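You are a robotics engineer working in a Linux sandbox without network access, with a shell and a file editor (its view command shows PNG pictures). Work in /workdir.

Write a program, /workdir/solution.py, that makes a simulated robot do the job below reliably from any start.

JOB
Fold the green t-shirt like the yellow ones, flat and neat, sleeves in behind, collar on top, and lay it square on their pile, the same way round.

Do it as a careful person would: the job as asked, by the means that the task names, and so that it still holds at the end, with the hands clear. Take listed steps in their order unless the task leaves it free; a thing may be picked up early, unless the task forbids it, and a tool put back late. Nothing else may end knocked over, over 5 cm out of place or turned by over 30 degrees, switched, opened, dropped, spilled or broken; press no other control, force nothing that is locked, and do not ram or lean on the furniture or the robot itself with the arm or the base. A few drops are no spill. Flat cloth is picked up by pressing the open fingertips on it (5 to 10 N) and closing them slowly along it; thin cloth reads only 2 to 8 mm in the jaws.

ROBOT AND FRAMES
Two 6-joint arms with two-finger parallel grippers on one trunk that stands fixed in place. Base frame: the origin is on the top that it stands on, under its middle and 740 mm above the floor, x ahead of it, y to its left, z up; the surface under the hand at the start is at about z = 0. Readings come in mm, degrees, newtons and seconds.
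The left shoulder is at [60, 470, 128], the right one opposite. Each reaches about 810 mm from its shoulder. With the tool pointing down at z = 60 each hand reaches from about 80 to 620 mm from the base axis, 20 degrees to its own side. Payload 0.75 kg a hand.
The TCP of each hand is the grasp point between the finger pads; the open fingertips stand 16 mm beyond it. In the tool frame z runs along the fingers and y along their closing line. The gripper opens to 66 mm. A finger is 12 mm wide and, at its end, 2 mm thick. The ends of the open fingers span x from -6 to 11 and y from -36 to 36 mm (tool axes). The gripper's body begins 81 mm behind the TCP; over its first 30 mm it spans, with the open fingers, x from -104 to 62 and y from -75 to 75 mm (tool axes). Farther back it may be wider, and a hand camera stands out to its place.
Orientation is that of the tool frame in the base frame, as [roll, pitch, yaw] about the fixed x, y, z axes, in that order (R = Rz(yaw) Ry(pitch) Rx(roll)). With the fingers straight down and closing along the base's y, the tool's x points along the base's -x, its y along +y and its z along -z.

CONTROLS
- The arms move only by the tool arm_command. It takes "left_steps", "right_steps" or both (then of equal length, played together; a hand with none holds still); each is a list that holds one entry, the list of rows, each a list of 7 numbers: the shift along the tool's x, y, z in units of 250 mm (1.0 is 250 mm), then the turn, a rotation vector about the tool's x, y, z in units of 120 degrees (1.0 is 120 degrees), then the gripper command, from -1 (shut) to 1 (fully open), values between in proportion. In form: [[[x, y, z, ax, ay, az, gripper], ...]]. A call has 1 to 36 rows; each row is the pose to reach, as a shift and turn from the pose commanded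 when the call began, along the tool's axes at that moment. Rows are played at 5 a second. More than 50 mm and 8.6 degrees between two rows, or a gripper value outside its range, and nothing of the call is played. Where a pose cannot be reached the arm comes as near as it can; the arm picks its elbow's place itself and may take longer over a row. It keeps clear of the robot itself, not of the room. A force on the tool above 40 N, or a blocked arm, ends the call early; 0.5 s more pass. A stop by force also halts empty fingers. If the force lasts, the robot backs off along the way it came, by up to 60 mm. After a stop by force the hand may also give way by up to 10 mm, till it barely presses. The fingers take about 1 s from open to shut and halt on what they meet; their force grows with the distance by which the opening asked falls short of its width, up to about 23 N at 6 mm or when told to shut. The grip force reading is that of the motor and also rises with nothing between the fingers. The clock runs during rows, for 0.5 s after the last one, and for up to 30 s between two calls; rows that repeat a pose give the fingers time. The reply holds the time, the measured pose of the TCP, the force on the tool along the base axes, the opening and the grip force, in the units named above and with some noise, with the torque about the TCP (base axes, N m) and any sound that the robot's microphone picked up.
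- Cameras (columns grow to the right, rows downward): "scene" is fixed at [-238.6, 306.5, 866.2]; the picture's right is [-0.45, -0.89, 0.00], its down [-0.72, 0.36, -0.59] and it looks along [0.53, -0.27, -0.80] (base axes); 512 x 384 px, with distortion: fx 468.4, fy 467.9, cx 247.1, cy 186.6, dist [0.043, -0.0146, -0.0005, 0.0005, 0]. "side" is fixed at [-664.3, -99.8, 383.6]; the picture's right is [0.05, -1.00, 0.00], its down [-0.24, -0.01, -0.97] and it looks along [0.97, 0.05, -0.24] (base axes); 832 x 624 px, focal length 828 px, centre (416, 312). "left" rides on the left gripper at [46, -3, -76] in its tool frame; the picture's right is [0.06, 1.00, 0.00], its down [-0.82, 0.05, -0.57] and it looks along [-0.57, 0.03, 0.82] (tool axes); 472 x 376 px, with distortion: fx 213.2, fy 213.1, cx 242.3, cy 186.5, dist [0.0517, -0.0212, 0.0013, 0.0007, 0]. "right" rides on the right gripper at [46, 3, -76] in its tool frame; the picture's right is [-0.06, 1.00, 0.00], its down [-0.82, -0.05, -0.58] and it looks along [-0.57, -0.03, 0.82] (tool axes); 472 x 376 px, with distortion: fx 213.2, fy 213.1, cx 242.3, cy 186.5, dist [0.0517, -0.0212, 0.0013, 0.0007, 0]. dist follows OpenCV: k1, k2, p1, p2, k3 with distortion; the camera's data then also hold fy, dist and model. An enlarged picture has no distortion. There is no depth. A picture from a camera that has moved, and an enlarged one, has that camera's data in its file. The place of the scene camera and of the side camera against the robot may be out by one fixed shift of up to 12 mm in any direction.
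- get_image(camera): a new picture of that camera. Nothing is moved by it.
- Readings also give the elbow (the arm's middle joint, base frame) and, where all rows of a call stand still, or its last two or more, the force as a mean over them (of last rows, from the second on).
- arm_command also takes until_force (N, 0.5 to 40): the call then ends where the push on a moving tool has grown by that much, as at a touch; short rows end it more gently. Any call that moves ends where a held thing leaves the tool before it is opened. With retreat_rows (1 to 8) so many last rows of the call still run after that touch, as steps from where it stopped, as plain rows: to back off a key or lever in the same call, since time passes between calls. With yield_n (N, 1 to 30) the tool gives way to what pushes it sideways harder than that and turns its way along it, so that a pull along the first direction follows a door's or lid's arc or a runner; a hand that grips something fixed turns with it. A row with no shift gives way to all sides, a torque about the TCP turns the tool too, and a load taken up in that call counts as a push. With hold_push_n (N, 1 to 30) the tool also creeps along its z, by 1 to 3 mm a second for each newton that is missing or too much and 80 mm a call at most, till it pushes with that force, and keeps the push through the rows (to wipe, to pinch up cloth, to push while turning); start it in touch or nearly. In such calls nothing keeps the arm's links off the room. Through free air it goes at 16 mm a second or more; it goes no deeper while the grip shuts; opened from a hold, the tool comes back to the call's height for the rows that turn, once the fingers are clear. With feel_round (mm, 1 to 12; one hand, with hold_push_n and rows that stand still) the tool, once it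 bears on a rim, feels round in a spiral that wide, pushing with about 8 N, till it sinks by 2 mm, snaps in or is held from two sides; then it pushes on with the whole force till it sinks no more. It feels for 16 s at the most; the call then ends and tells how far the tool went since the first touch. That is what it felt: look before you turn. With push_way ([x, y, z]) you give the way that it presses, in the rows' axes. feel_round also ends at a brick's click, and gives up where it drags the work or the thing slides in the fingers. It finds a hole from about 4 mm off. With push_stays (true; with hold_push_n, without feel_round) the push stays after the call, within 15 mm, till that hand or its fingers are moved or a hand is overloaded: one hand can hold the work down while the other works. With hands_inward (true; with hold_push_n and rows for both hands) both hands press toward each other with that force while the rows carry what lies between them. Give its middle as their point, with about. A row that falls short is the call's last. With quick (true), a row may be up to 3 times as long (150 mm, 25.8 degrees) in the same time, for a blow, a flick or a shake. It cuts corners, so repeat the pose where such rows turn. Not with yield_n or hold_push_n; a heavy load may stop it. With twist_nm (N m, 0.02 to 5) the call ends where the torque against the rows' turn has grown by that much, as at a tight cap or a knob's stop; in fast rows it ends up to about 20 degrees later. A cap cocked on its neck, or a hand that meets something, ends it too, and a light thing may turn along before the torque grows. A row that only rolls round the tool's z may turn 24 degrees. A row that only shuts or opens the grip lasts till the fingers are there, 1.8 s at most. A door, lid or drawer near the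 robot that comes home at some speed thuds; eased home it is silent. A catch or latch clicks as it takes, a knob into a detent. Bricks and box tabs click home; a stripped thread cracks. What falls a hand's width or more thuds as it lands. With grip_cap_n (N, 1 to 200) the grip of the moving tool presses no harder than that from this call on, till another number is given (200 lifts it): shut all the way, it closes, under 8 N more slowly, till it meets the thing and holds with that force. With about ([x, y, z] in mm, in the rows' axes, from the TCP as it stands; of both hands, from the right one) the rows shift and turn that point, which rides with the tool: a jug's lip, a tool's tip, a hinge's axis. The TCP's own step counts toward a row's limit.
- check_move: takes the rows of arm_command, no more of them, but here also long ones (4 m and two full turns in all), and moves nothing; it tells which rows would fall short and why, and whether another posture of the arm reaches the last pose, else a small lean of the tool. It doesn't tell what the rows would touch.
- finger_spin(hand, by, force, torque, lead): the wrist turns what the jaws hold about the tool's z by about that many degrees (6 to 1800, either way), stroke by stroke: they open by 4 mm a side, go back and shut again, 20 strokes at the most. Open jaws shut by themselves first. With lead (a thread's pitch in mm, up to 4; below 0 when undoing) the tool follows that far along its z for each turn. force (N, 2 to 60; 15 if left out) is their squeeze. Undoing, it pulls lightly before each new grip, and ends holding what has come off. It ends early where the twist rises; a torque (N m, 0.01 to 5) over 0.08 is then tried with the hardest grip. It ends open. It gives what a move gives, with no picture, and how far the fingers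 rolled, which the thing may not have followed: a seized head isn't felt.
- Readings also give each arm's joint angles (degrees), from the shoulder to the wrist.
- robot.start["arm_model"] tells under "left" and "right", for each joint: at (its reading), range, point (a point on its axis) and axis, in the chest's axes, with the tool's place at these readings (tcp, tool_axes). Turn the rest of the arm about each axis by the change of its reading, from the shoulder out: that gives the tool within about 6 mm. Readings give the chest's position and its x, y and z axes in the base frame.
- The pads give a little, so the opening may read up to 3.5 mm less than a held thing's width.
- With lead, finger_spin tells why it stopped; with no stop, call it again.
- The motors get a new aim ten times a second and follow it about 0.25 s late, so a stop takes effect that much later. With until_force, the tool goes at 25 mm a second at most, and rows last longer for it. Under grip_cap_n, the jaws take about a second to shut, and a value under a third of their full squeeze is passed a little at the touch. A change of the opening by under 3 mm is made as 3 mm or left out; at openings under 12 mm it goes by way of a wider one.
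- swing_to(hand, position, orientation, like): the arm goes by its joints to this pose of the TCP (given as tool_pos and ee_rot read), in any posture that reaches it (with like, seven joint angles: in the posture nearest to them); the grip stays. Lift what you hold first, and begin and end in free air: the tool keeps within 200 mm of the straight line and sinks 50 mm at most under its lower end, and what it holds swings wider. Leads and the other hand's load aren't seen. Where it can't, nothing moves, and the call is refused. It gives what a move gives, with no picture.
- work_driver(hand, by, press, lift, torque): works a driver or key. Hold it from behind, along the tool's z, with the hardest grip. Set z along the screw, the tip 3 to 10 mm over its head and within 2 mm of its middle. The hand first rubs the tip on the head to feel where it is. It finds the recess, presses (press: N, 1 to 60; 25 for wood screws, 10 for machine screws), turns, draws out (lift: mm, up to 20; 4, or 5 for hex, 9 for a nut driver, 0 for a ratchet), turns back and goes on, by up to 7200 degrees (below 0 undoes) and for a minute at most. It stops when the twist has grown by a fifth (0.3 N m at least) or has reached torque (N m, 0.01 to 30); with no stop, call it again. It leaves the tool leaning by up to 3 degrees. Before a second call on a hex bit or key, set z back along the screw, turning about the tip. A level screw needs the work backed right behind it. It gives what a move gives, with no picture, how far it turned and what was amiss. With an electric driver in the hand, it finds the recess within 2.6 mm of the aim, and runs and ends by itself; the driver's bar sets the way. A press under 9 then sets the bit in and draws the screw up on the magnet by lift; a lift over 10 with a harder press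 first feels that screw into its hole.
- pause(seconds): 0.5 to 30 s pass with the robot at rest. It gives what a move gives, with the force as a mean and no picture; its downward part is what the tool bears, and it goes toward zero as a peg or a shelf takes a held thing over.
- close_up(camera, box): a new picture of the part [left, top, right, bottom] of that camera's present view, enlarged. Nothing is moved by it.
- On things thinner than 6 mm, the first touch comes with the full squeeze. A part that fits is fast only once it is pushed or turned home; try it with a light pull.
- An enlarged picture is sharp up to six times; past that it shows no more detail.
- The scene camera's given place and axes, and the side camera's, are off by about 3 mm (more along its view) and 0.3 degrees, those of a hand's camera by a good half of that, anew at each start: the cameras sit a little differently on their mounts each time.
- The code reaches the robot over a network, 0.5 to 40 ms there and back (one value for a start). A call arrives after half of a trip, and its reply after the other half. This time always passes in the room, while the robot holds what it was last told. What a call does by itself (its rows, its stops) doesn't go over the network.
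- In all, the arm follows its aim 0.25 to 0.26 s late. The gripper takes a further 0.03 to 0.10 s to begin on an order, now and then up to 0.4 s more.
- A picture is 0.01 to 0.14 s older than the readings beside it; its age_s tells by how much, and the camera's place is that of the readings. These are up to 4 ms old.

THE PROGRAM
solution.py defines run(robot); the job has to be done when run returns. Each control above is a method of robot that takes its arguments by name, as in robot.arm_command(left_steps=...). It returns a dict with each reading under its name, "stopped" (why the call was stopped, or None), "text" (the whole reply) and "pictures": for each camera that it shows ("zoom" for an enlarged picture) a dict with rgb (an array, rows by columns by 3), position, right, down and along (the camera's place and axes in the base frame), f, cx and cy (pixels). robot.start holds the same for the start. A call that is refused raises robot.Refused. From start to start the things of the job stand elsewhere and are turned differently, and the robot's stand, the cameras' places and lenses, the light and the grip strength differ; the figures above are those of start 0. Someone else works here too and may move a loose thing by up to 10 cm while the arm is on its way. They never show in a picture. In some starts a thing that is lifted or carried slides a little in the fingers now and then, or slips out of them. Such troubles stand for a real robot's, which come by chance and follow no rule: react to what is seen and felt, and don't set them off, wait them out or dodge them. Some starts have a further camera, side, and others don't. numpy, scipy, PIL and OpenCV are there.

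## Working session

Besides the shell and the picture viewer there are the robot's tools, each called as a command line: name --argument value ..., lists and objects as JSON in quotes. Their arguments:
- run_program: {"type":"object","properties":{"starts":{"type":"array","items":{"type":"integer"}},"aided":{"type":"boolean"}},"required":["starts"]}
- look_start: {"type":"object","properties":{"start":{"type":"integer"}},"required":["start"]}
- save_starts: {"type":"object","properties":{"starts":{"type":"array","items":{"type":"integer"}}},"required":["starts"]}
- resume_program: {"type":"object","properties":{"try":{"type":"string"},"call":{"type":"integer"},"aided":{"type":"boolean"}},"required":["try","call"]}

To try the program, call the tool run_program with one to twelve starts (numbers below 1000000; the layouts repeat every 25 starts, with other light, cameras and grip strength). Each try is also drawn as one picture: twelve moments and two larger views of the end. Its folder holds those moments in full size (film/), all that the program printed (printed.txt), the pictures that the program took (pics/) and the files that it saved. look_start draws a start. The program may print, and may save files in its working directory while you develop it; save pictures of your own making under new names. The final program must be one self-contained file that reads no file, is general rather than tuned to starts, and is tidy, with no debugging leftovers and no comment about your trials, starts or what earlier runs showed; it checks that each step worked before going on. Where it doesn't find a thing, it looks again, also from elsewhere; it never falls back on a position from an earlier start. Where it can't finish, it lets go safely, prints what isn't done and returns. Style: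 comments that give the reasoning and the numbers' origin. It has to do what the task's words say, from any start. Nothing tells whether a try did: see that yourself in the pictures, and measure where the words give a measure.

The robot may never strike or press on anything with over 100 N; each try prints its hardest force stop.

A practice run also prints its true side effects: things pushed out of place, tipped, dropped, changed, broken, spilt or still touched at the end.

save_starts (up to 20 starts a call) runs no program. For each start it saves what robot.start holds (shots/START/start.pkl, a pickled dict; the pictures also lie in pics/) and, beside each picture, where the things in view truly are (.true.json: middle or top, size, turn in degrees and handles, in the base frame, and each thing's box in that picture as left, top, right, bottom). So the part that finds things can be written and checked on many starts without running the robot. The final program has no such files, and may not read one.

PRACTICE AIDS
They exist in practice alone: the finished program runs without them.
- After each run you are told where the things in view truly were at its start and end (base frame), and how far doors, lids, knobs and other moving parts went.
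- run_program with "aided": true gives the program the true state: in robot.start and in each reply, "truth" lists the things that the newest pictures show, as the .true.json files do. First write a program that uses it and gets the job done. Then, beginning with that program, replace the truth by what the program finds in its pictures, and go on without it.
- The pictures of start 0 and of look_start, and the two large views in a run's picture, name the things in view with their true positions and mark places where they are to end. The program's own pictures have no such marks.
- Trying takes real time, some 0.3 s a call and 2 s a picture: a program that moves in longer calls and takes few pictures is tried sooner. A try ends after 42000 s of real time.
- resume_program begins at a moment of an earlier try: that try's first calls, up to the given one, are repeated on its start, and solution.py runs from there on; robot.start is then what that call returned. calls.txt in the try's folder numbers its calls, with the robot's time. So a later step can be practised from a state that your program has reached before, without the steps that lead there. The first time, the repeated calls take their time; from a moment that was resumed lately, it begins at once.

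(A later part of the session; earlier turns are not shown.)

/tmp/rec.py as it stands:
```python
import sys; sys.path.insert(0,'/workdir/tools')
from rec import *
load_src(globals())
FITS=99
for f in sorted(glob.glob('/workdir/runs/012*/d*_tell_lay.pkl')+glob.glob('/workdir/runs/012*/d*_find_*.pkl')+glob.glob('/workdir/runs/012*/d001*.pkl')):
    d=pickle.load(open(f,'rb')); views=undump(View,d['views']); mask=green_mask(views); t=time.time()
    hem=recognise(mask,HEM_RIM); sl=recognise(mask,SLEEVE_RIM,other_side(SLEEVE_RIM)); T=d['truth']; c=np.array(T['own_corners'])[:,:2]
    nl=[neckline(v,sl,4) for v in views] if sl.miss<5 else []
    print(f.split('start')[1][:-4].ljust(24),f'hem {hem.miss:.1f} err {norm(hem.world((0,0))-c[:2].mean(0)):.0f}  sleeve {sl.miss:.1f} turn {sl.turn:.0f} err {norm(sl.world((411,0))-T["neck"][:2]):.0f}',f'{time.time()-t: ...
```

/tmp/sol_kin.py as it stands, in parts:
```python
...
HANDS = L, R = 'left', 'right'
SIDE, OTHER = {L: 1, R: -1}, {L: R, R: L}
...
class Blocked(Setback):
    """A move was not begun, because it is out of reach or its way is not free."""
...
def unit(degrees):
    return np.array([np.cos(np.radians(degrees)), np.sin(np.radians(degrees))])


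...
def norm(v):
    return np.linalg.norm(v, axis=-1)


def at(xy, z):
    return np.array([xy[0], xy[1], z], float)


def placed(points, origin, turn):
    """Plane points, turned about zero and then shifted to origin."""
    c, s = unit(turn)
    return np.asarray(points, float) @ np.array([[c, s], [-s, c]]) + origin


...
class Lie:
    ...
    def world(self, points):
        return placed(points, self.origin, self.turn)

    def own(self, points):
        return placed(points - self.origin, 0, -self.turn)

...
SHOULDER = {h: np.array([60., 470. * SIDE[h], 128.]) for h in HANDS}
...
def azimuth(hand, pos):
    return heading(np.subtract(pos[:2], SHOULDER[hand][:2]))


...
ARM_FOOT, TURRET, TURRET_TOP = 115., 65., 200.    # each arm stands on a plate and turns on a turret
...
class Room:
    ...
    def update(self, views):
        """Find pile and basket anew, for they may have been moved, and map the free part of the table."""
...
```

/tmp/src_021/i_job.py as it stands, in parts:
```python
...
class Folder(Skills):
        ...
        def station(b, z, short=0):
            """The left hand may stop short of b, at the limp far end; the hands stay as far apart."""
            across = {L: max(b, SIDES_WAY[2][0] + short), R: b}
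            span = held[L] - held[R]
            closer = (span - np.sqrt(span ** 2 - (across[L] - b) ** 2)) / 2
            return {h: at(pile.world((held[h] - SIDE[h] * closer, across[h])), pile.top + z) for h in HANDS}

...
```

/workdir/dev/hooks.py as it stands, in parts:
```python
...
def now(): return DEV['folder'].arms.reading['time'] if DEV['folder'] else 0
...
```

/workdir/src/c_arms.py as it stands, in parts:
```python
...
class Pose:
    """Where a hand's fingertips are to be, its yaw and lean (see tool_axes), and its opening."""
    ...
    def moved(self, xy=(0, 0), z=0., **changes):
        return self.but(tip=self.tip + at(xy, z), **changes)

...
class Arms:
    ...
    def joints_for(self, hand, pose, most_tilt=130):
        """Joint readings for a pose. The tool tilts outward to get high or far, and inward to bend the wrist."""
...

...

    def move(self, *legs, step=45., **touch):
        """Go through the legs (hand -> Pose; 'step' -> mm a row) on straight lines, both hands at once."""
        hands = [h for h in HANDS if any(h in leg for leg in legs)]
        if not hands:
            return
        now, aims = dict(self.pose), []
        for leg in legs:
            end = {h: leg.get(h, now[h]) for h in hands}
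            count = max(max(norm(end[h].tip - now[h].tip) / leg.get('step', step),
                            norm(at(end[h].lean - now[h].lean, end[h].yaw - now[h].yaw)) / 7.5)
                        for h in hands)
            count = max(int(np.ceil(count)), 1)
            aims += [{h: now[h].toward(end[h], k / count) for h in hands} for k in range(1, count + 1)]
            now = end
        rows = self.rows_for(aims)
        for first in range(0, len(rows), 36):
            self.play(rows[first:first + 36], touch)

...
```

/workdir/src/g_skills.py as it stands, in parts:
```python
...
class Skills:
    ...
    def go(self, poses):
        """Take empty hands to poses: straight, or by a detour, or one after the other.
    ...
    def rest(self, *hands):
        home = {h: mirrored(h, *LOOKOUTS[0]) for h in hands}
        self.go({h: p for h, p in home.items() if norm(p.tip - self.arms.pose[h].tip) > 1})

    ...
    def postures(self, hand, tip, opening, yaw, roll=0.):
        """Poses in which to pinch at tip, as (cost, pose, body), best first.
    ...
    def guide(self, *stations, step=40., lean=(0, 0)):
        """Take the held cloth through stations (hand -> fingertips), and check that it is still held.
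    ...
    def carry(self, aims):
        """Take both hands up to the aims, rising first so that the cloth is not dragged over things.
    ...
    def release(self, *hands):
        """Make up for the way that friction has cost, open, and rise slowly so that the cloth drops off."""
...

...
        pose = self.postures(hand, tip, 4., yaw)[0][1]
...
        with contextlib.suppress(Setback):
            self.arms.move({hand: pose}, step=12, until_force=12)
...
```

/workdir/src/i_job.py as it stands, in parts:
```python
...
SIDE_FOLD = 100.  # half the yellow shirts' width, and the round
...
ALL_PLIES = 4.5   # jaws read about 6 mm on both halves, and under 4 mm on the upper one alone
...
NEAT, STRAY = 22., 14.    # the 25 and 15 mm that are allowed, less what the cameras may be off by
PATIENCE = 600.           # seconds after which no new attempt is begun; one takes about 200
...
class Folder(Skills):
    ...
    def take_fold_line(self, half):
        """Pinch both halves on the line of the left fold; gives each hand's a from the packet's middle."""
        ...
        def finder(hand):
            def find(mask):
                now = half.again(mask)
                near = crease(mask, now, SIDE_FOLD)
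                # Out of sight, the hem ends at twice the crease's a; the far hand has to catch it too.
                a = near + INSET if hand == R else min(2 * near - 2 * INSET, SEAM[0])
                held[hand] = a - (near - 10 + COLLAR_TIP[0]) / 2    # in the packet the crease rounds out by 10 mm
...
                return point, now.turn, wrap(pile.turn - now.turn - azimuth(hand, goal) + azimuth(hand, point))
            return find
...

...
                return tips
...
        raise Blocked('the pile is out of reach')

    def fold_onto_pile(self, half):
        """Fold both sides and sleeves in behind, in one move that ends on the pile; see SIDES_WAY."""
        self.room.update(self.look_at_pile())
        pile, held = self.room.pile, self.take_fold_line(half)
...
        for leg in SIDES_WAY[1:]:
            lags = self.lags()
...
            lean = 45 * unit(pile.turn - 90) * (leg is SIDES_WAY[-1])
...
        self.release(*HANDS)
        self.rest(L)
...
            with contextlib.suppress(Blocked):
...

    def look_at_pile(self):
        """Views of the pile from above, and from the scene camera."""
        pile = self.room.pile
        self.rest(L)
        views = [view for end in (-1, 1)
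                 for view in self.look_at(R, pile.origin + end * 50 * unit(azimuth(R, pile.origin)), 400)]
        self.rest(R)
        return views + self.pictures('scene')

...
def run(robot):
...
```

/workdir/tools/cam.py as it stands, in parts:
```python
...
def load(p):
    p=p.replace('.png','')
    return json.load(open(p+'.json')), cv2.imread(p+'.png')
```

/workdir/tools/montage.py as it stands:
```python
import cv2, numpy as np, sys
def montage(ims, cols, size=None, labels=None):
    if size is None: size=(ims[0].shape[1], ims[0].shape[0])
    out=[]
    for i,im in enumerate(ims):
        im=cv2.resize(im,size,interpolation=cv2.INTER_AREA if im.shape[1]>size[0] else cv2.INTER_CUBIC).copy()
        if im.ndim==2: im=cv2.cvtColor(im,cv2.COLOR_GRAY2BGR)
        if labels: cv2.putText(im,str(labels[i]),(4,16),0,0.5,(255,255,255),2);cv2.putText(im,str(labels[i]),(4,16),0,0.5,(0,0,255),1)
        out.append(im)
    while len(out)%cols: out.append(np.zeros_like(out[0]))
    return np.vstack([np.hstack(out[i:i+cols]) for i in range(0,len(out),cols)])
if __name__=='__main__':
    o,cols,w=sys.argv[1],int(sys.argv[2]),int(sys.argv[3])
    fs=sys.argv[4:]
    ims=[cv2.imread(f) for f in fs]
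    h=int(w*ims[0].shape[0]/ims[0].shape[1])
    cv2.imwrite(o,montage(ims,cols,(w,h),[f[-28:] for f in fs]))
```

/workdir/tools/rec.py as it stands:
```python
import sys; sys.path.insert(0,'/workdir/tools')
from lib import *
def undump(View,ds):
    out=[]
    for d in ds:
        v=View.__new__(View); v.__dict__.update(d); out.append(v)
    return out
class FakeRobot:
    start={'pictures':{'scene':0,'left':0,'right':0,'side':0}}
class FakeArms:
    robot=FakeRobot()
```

View /workdir/view/sheet.jpg

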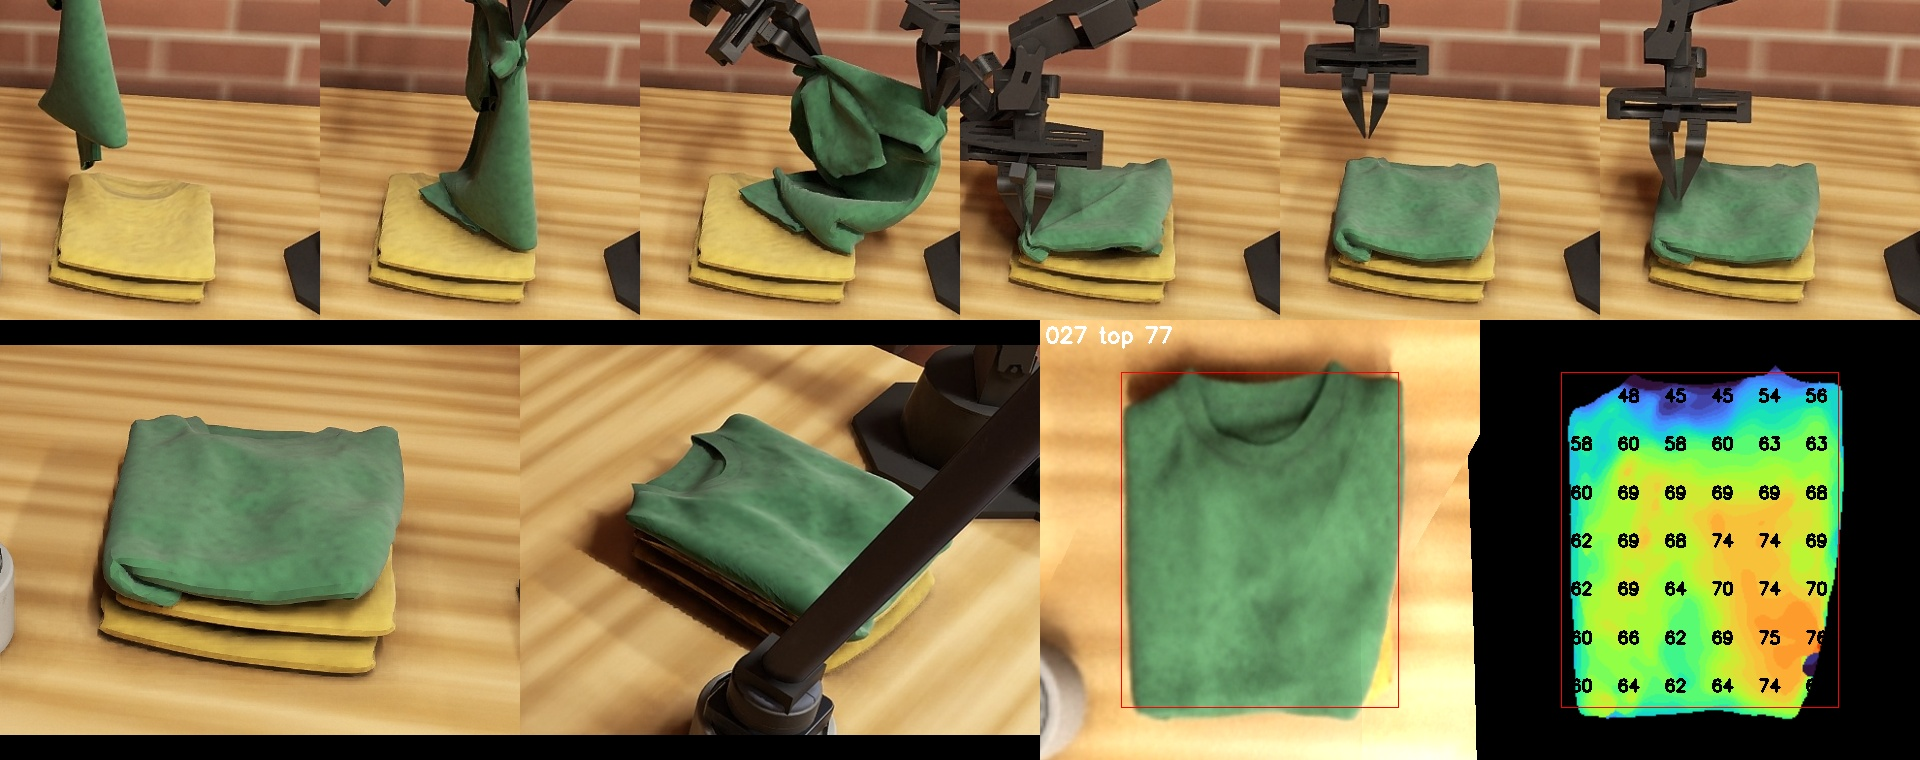

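```bash
cd /workdir; python3 - <<'E'
def sub(f,a,b):
    s=open(f).read(); assert s.count(a)==1,(f,a,s.count(a)); open(f,'w').write(s.replace(a,b))
def between(f,a,b,new):
    s=open(f).read(); i=s.index(a); j=s.index(b,i) if b else len(s); open(f,'w').write(s[:i]+new+s[j:])
f='src/i_job.py'
between(f,"# The hands' way over the pile",'NEAT, STRAY','''# The hands' way over the pile for the side folds, in legs of (left b, right b, height above its top).
# The right sleeve's tip hangs 320 mm below the fingertips and lands first; the crease's end, 230 mm
# below them, lands near the right edge. The crease is a stiff tube that would buckle, so the right
# hand goes on until its end lies flat. Then the hands turn back and lay the middle on the right
# side; the left side, hanging behind, slips under on its own. At the end the crest of the left
# fold stands 20 mm beyond the fingertips.
SIDES_WAY = [[(110, 100, 398)], [(95, 72, 355)], [(35, 11, 301), (-25, -52, 247)],
             [(-55, -92, 215), (-85, -147, 168)], [(-65, -107, 155), (-30, -50, 115), (10, 8, 73), (72, 78, 24)]]
# Where the packet stands up until it is smoothed outward, and that stroke: at the kink in the
# crease, along the right fold, and at the pleat that the left hand made.
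PATS = [((-92, -70), (-5, -12)), ((-25, -70), (0, -6)), ((68, 66), (0, 8))]
''')
sub(f,'''                point, goal = now.world((a, SIDE_FOLD)), pile.world((held[hand], 0))
''','''                # The stiff crease makes wider rounds, so it gets 6 mm more between them.
                point, goal = now.world((a, SIDE_FOLD + 6 * (hand == R))), pile.world((held[hand], 0))
''')
between(f,'    def fold_onto_pile(','    def look_at_pile','''    def over_pile(self, held, station, lags):
        """The fingertips for a station of SIDES_WAY. A hand that cannot get so far to the right stops short."""
        pile, span = self.room.pile, held[L] - held[R]
        across, z = dict(zip(HANDS, station)), station[2]
        while max(across.values()) < 130:
            closer = (span - np.sqrt(max(span ** 2 - (across[L] - across[R]) ** 2, 0))) / 2
            tips = {h: at(pile.world((held[h] - SIDE[h] * closer, across[h])), pile.top + z) - lags[h] for h in HANDS}
            short = [h for h in HANDS if not self.arms.gets_to(h, tips[h])]
            if not short:
                return tips
            for hand in short:
                across[hand] += 3
        raise Blocked('the pile is out of reach')

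    def fold_onto_pile(self, half):
        """Fold both sides and sleeves in behind, in one move that ends on the pile; see SIDES_WAY."""
        self.room.update(self.look_at_pile())
        pile, held = self.room.pile, self.take_fold_line(half)
        self.carry(self.over_pile(held, SIDES_WAY[0][0], dict.fromkeys(HANDS, 0)))
        for leg in SIDES_WAY[1:]:
            lags = self.lags()
            # In the end, fingers that point into the packet lay the pinched fold down flat.
            lean = 45 * unit(pile.turn - 90) * (leg is SIDES_WAY[-1])
            self.guide(*(self.over_pile(held, station, lags) for station in leg), step=27, lean=lean)
        self.release(*HANDS)
        self.rest(L)
        for spot, stroke in PATS:
            with contextlib.suppress(Blocked):
                self.pat(R, at(pile.world(spot), pile.top + 2), pile.turn, placed(stroke, 0, pile.turn))

''')
between('src/g_skills.py','    def pat(',None,'''    def pat(self, hand, tip, yaw, stroke):
        """Press the nearly shut fingers toward tip, on a slant, till they push with 12 N; then raise them."""
        pose = self.postures(hand, tip, 4., yaw)[0][1]
        self.go({hand: pose.moved(-stroke, 65)})
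        self.arms.move({hand: pose.moved(-stroke, 48)})
        with contextlib.suppress(Setback):
            self.arms.move({hand: pose}, step=12, until_force=12)
        self.arms.move({hand: pose.moved(z=70)}, step=30)
''')
sub('src/c_arms.py','    def move(self','''    def gets_to(self, hand, tip):
        """Whether a hand reaches a point with 3 mm to spare, and keeps off its own turret there."""
        way = azimuth(hand, tip)
        return (norm((tip - SHOULDER[hand])[:2]) > TURRET + 25
                and self.joints_for(hand, Pose(tip + at(3 * unit(way), 0), way)) is not None)

    def move(self''')
E
python3 tools/build.py dev/hooks.py; cp solution.py /tmp/sol_kin.py; (bash tools/kin_all.sh 0 2 2 7 16 18 19 0 3 4 5 9 10 11 13 20 23 24 > /tmp/kin.txt 2>&1 &) ; for s in 707 709 713; do echo == $s; grep -v "^ *#\|POSES\|> guide\|> carry\|SNAP\|> nip\|> release" runs/021_start$s/log.txt | sed -n '1,/fold_in_half/p' | cut -c1-150 | sed -n '/lay_by_sleeves/,$p' | head -34; done
```

```text
== 707
    > lay_by_sleeves (Lie([768. 141.],-155.4,m2.9)) t=145 real=2853
      > pinch ({left:fn,right:fn}) t=145 real=2853
      > lay (493.7,-405,0,340,((10,250),(-70,200),(-80,165),(-315,165)),((left,(-110.0,142.0),610.0),(right,(-110.0,-142.0),610.0)),range(-30, 31, 5))
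      < lay Lie([525.  28.],-5.0,m0.0)
    > look_over () t=170 real=3444
      ROOM Pile([ 104. -254.],-16.6,True top31) basket [451. 446.] [105.0, -251.0, 31.0] -107.0
    = recognise 1 None
    > take_corner (([541. 273.],[ 509. -217.])) t=180 real=3476
      > pinch ({left:fn}) t=180 real=3477
    < take_corner left
    > shake_out (left) t=189 real=3586
      > take_far_corners (left) t=189 real=3586
        > trail (left) t=189 real=3586
          > hoist (left,[248. -38.]) t=189 real=3587
        < trail Lie([248. -18.],90.0,m0.0)
        > pinch ({right:fn}) t=202 real=3954
      > lay (493.7,-405,0,340,((10,250),(-230,170),(-335,130)),((left,(-300,100),610.0),(right,(-300,-100),610.0)),range(-30, 31, 5)) t=214 real=4237
      < lay Lie([532.  28.],0.0,m0.0)
    > look_over () t=225 real=4389
      ROOM Pile([ 104. -254.],-16.6,True top31) basket [451. 446.] [105.0, -251.0, 31.0] -107.0
    = recognise 1 None
    = recognise 2 Lie([626. 163.],-139.2,m2.9)
    > lay_by_sleeves (Lie([626. 163.],-139.2,m2.9)) t=234 real=4416
      > pinch ({left:fn,right:fn}) t=234 real=4416
      > lay (493.7,-405,0,340,((10,250),(-70,200),(-80,165),(-315,165)),((left,(-110.0,142.0),610.0),(right,(-110.0,-142.0),610.0)),range(-30, 31, 5))
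      < lay Lie([525.  35.],-5.0,m0.0)
    > look_over () t=259 real=4805
      ROOM Pile([ 104. -254.],-16.7,True top31) basket [451. 445.] [105.0, -251.0, 31.0] -107.0
    = recognise 1 Lie([231.  72.],-5.1,m1.5)
    = waist_edge -1 [ 202. -167.]
    = waist_edge 1 [203. 152.]
  < spread Lie([231.  72.],-5.1,m1.5)
  > fold_in_half (Lie([231.  72.],-5.1,m1.5)) t=268 real=4839
== 709
    > lay_by_sleeves (Lie([762.  71.],-152.9,m3.7)) t=143 real=2932
      > pinch ({left:fn,right:fn}) t=143 real=2932
        SETBACK a corner of the shirt is not where it should be
    > recover (a corner of the shirt is not where it should be) t=143 real=2932
    > look_over () t=147 real=2944
      ROOM Pile([ 169. -239.],-4.4,True top35) basket [429. 447.] [166.0, -239.0, 31.0] -94.0
    = recognise 1 None
    > take_corner (([549. 287.],[ 516. -203.])) t=154 real=2969
      > pinch ({left:fn}) t=154 real=2969
    < take_corner left
    > shake_out (left) t=163 real=3109
      > take_far_corners (left) t=163 real=3109
        > trail (left) t=163 real=3109
          > hoist (left,[362.   3.]) t=163 real=3109
        < trail Lie([345.  12.],150.0,m0.0)
        > pinch ({right:fn}) t=175 real=3459
        > trail (right) t=191 real=3979
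          > hoist (right,[398.  10.]) t=191 real=3980
        < trail Lie([398. -10.],-90.0,m0.0)
        > pinch ({left:fn}) t=204 real=4282
      > lay (493.7,-405,0,340,((10,250),(-230,170),(-335,130)),((left,(-300,100),610.0),(right,(-300,-100),610.0)),range(-30, 31, 5)) t=212 real=4433
      < lay Lie([532.  42.],-5.0,m0.0)
    > look_over () t=223 real=4656
      ROOM Pile([ 168. -239.],-4.4,True top35) basket [429. 447.] [166.0, -239.0, 31.0] -94.0
    = recognise 1 None
    = recognise 2 Lie([699. 180.],-148.3,m2.2)
    > lay_by_sleeves (Lie([699. 180.],-148.3,m2.2)) t=233 real=4695
      > pinch ({left:fn,right:fn}) t=233 real=4695
      > lay (493.7,-405,0,340,((10,250),(-70,200),(-80,165),(-315,165)),((left,(-110.0,142.0),610.0),(right,(-110.0,-142.0),610.0)),range(-30, 31, 5))
      < lay Lie([532.  42.],-5.0,m0.0)
    > look_over () t=254 real=5090
      ROOM Pile([ 168. -240.],-2.9,True top35) basket [429. 447.] [166.0, -239.0, 31.0] -94.0
    = recognise 1 Lie([253.  55.],-1.2,m3.4)
    = waist_edge -1 [ 203. -169.]
== 713
    > lay_by_sleeves (Lie([573. 275.],-169.1,m3.8)) t=116 real=1831
      > pinch ({left:fn,right:fn}) t=116 real=1831
      > lay (493.7,-405,0,340,((10,250),(-70,200),(-80,165),(-315,165)),((left,(-110.0,142.0),610.0),(right,(-110.0,-142.0),610.0)),range(-30, 31, 5))
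      < lay Lie([502. -48.],-30.0,m0.0)
    > look_over () t=140 real=2451
      ROOM Pile([ 195. -224.],15.1,True top33) basket [502. 373.] [196.0, -228.0, 31.0] -75.0
    = recognise 1 None
    > take_corner (([610. 157.],[ 385. -262.])) t=151 real=2492
      > pinch ({right:fn}) t=154 real=2502
    < take_corner right
    > shake_out (right) t=180 real=2740
      > take_far_corners (right) t=180 real=2740
        > trail (right) t=180 real=2740
          > hoist (right,[310.  68.]) t=180 real=2740
        < trail Lie([292.  58.],-150.0,m0.0)
        > pinch ({left:fn}) t=195 real=3164
      > lay (493.7,-405,0,340,((10,250),(-230,170),(-335,130)),((left,(-300,100),610.0),(right,(-300,-100),610.0)),range(-30, 31, 5)) t=204 real=3450
      < lay Lie([375. 222.],30.0,m0.0)
    > look_over () t=218 real=3864
      ROOM Pile([ 184. -233.],14.7,True top33) basket [501. 373.] [185.0, -237.0, 31.0] -76.0
    = recognise 1 None
    = recognise 2 Lie([567. 214.],-180.0,m1.7)
    > lay_by_sleeves (Lie([567. 214.],-180.0,m1.7)) t=229 real=3916
      > pinch ({left:fn,right:fn}) t=229 real=3916
      > lay (493.7,-405,0,340,((10,250),(-70,200),(-80,165),(-315,165)),((left,(-110.0,142.0),610.0),(right,(-110.0,-142.0),610.0)),range(-30, 31, 5))
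      < lay Lie([622. -78.],0.0,m0.0)
    > look_over () t=252 real=4314
      ROOM Pile([ 184. -233.],14.6,True top33) basket [502. 373.] [185.0, -237.0, 31.0] -76.0
    = recognise 1 Lie([329. -86.],0.2,m1.8)
    = waist_edge -1 [ 201. -148.]
    = waist_edge 1 [203. 167.]
  < spread Lie([329. -86.],0.2,m1.8)
  > fold_in_half (Lie([329. -86.],0.2,m1.8)) t=262 real=4339
```

```bash
cd /workdir; for s in 707 709 713; do ls runs/021_start$s | grep "^d0" | tr '\n' ' '; echo; done; python3 - <<'E'
import glob,subprocess,pickle
fs=[]
for s,ts in ((707,(145,153,180)),(709,(143,154)),(713,(116,124,151))):
    F=sorted(glob.glob(f'runs/021_start{s}/d0*.pkl')); T=[pickle.load(open(f,'rb'))['t'] for f in F]
    fs+=[min(zip(F,T),key=lambda x:abs(x[1]-t))[0] for t in ts]
print(fs); subprocess.run(['python3','tools/top.py','view/sheet.jpg','4']+fs)
E
```

```text
d001_get_bearings.pkl d002_look_over.pkl d004_pinch.pkl d008_pinch.pkl d014_pinch.pkl d018_look_over.pkl d020_pinch.pkl d024_look_over.pkl d026_pinch.pkl d030_pinch.pkl d034_look_over.pkl d036_pinch.pkl d040_look_over.pkl d042_pinch.pkl d046_look_over.pkl d047_fold_in_half.pkl d050_pinch.pkl d051_take_fold_line.pkl d060_look_over.pkl d064_look_over.pkl d068_look_over.pkl d072_look_over.pkl d076_look_over.pkl d080_look_over.pkl d081_pinch.pkl d083_look_over.pkl d084_pinch.pkl d086_look_over.pkl d087_pinch.pkl d089_look_over.pkl d090_pinch.pkl d092_look_over.pkl d093_pinch.pkl d095_look_over.pkl d096_pinch.pkl d098_look_over.pkl d099_pinch.pkl 
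d001_get_bearings.pkl d002_look_over.pkl d004_pinch.pkl d008_pinch.pkl d014_pinch.pkl d018_look_over.pkl d019_pinch.pkl d021_look_over.pkl d023_pinch.pkl d027_pinch.pkl d033_pinch.pkl d037_look_over.pkl d039_pinch.pkl d043_look_over.pkl d045_pinch.pkl d049_look_over.pkl d050_fold_in_half.pkl d053_pinch.pkl d054_take_fold_line.pkl d061_look_over.pkl d063_look_over.pkl d065_look_over.pkl d067_look_over.pkl d069_look_over.pkl d071_look_over.pkl d073_look_over.pkl d075_look_over.pkl d077_look_over.pkl d079_look_over.pkl d081_look_over.pkl d083_look_over.pkl d085_look_over.pkl d087_look_over.pkl d089_look_over.pkl d091_look_over.pkl d093_look_over.pkl d095_look_over.pkl d097_look_over.pkl 
d001_get_bearings.pkl d002_look_over.pkl d004_pinch.pkl d008_pinch.pkl d012_look_over.pkl d014_pinch.pkl d018_look_over.pkl d022_pinch.pkl d026_pinch.pkl d030_look_over.pkl d032_pinch.pkl d036_look_over.pkl d038_pinch.pkl d042_look_over.pkl d043_fold_in_half.pkl d047_pinch.pkl d048_take_fold_line.pkl d055_look_over.pkl d057_look_over.pkl d059_look_over.pkl d061_look_over.pkl d063_look_over.pkl d065_look_over.pkl d067_look_over.pkl d068_pinch.pkl d070_look_over.pkl d071_pinch.pkl d073_look_over.pkl d074_pinch.pkl d076_look_over.pkl d077_pinch.pkl d079_look_over.pkl d080_pinch.pkl d082_look_over.pkl d083_pinch.pkl d085_look_over.pkl d086_pinch.pkl d088_look_over.pkl d089_pinch.pkl d091_look_over.pkl d092_pinch.pkl d094_look_over.pkl d095_pinch.pkl d097_look_over.pkl d098_pinch.pkl 
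['runs/021_start707/d018_look_over.pkl', 'runs/021_start707/d020_pinch.pkl', 'runs/021_start707/d024_look_over.pkl', 'runs/021_start709/d018_look_over.pkl', 'runs/021_start709/d021_look_over.pkl', 'runs/021_start713/d012_look_over.pkl', 'runs/021_start713/d014_pinch.pkl', 'runs/021_start713/d018_look_over.pkl']
```

View /workdir/view/sheet.jpg

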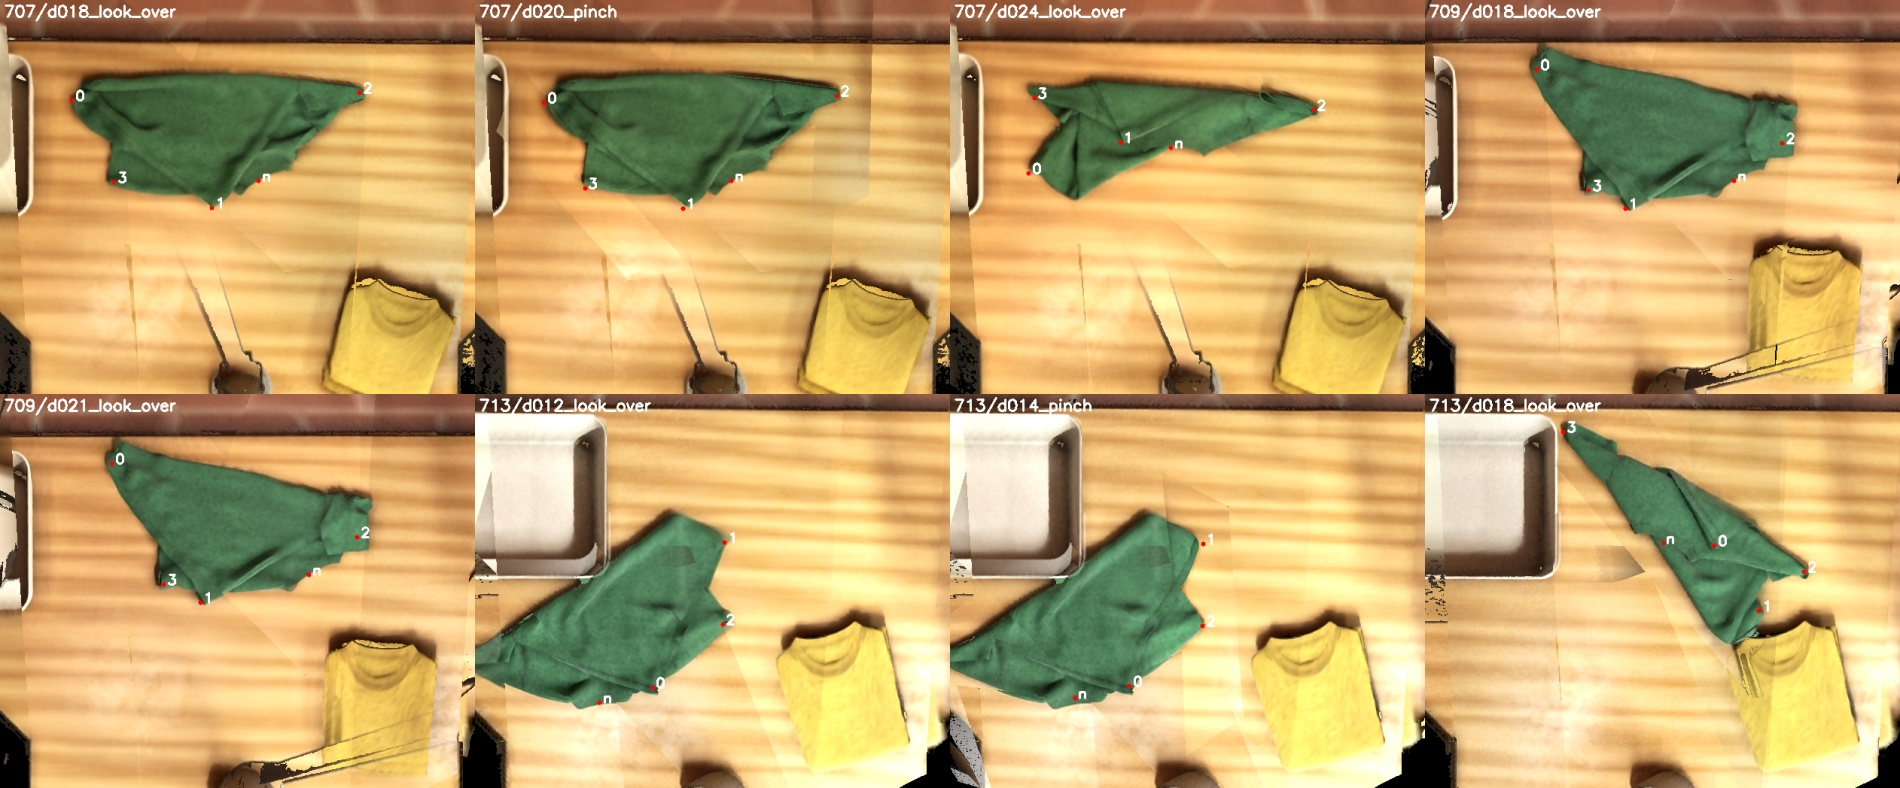

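```bash
cd /workdir; cat /tmp/kin.txt; ls src dev tools; wc -l src/*.py; ps aux | grep -c python
```

```text
dev:
aided1.py
b21.py
cfg.py
hooks.py
p.py
r22.py
s1.py
var1.py
var2.py
var3.py
var4.py
var5.py
var6.py

src:
a_head.py
b_kin.py
c_arms.py
d_view.py
e_see.py
f_room.py
g_skills.py
h_shirt.py
i_job.py

tools:
after.py
ba.py
baskets.py
build.py
cam.py
chk.sh
colours.py
crop.py
dry.py
el2d.py
ends.py
halves.py
hmap.py
kin_all.sh
lags.py
last.sh
lib.py
montage.py
necks.py
nips.py
off1.py
off2.py
off3.py
off4.py
off5.py
packets.py
pick.py
places.py
reach1.py
reach2.py
rec.py
result.py
rs.py
sfm.py
sheet.py
shorts.py
shots.py
sim.py
stages.py
story.sh
strips.py
templ.py
top.py
truth.py
waists.py
wrist.py
   72 src/a_head.py
   78 src/b_kin.py
  146 src/c_arms.py
  161 src/d_view.py
  184 src/e_see.py
  100 src/f_room.py
  302 src/g_skills.py
  115 src/h_shirt.py
  376 src/i_job.py
 1534 total
7
```

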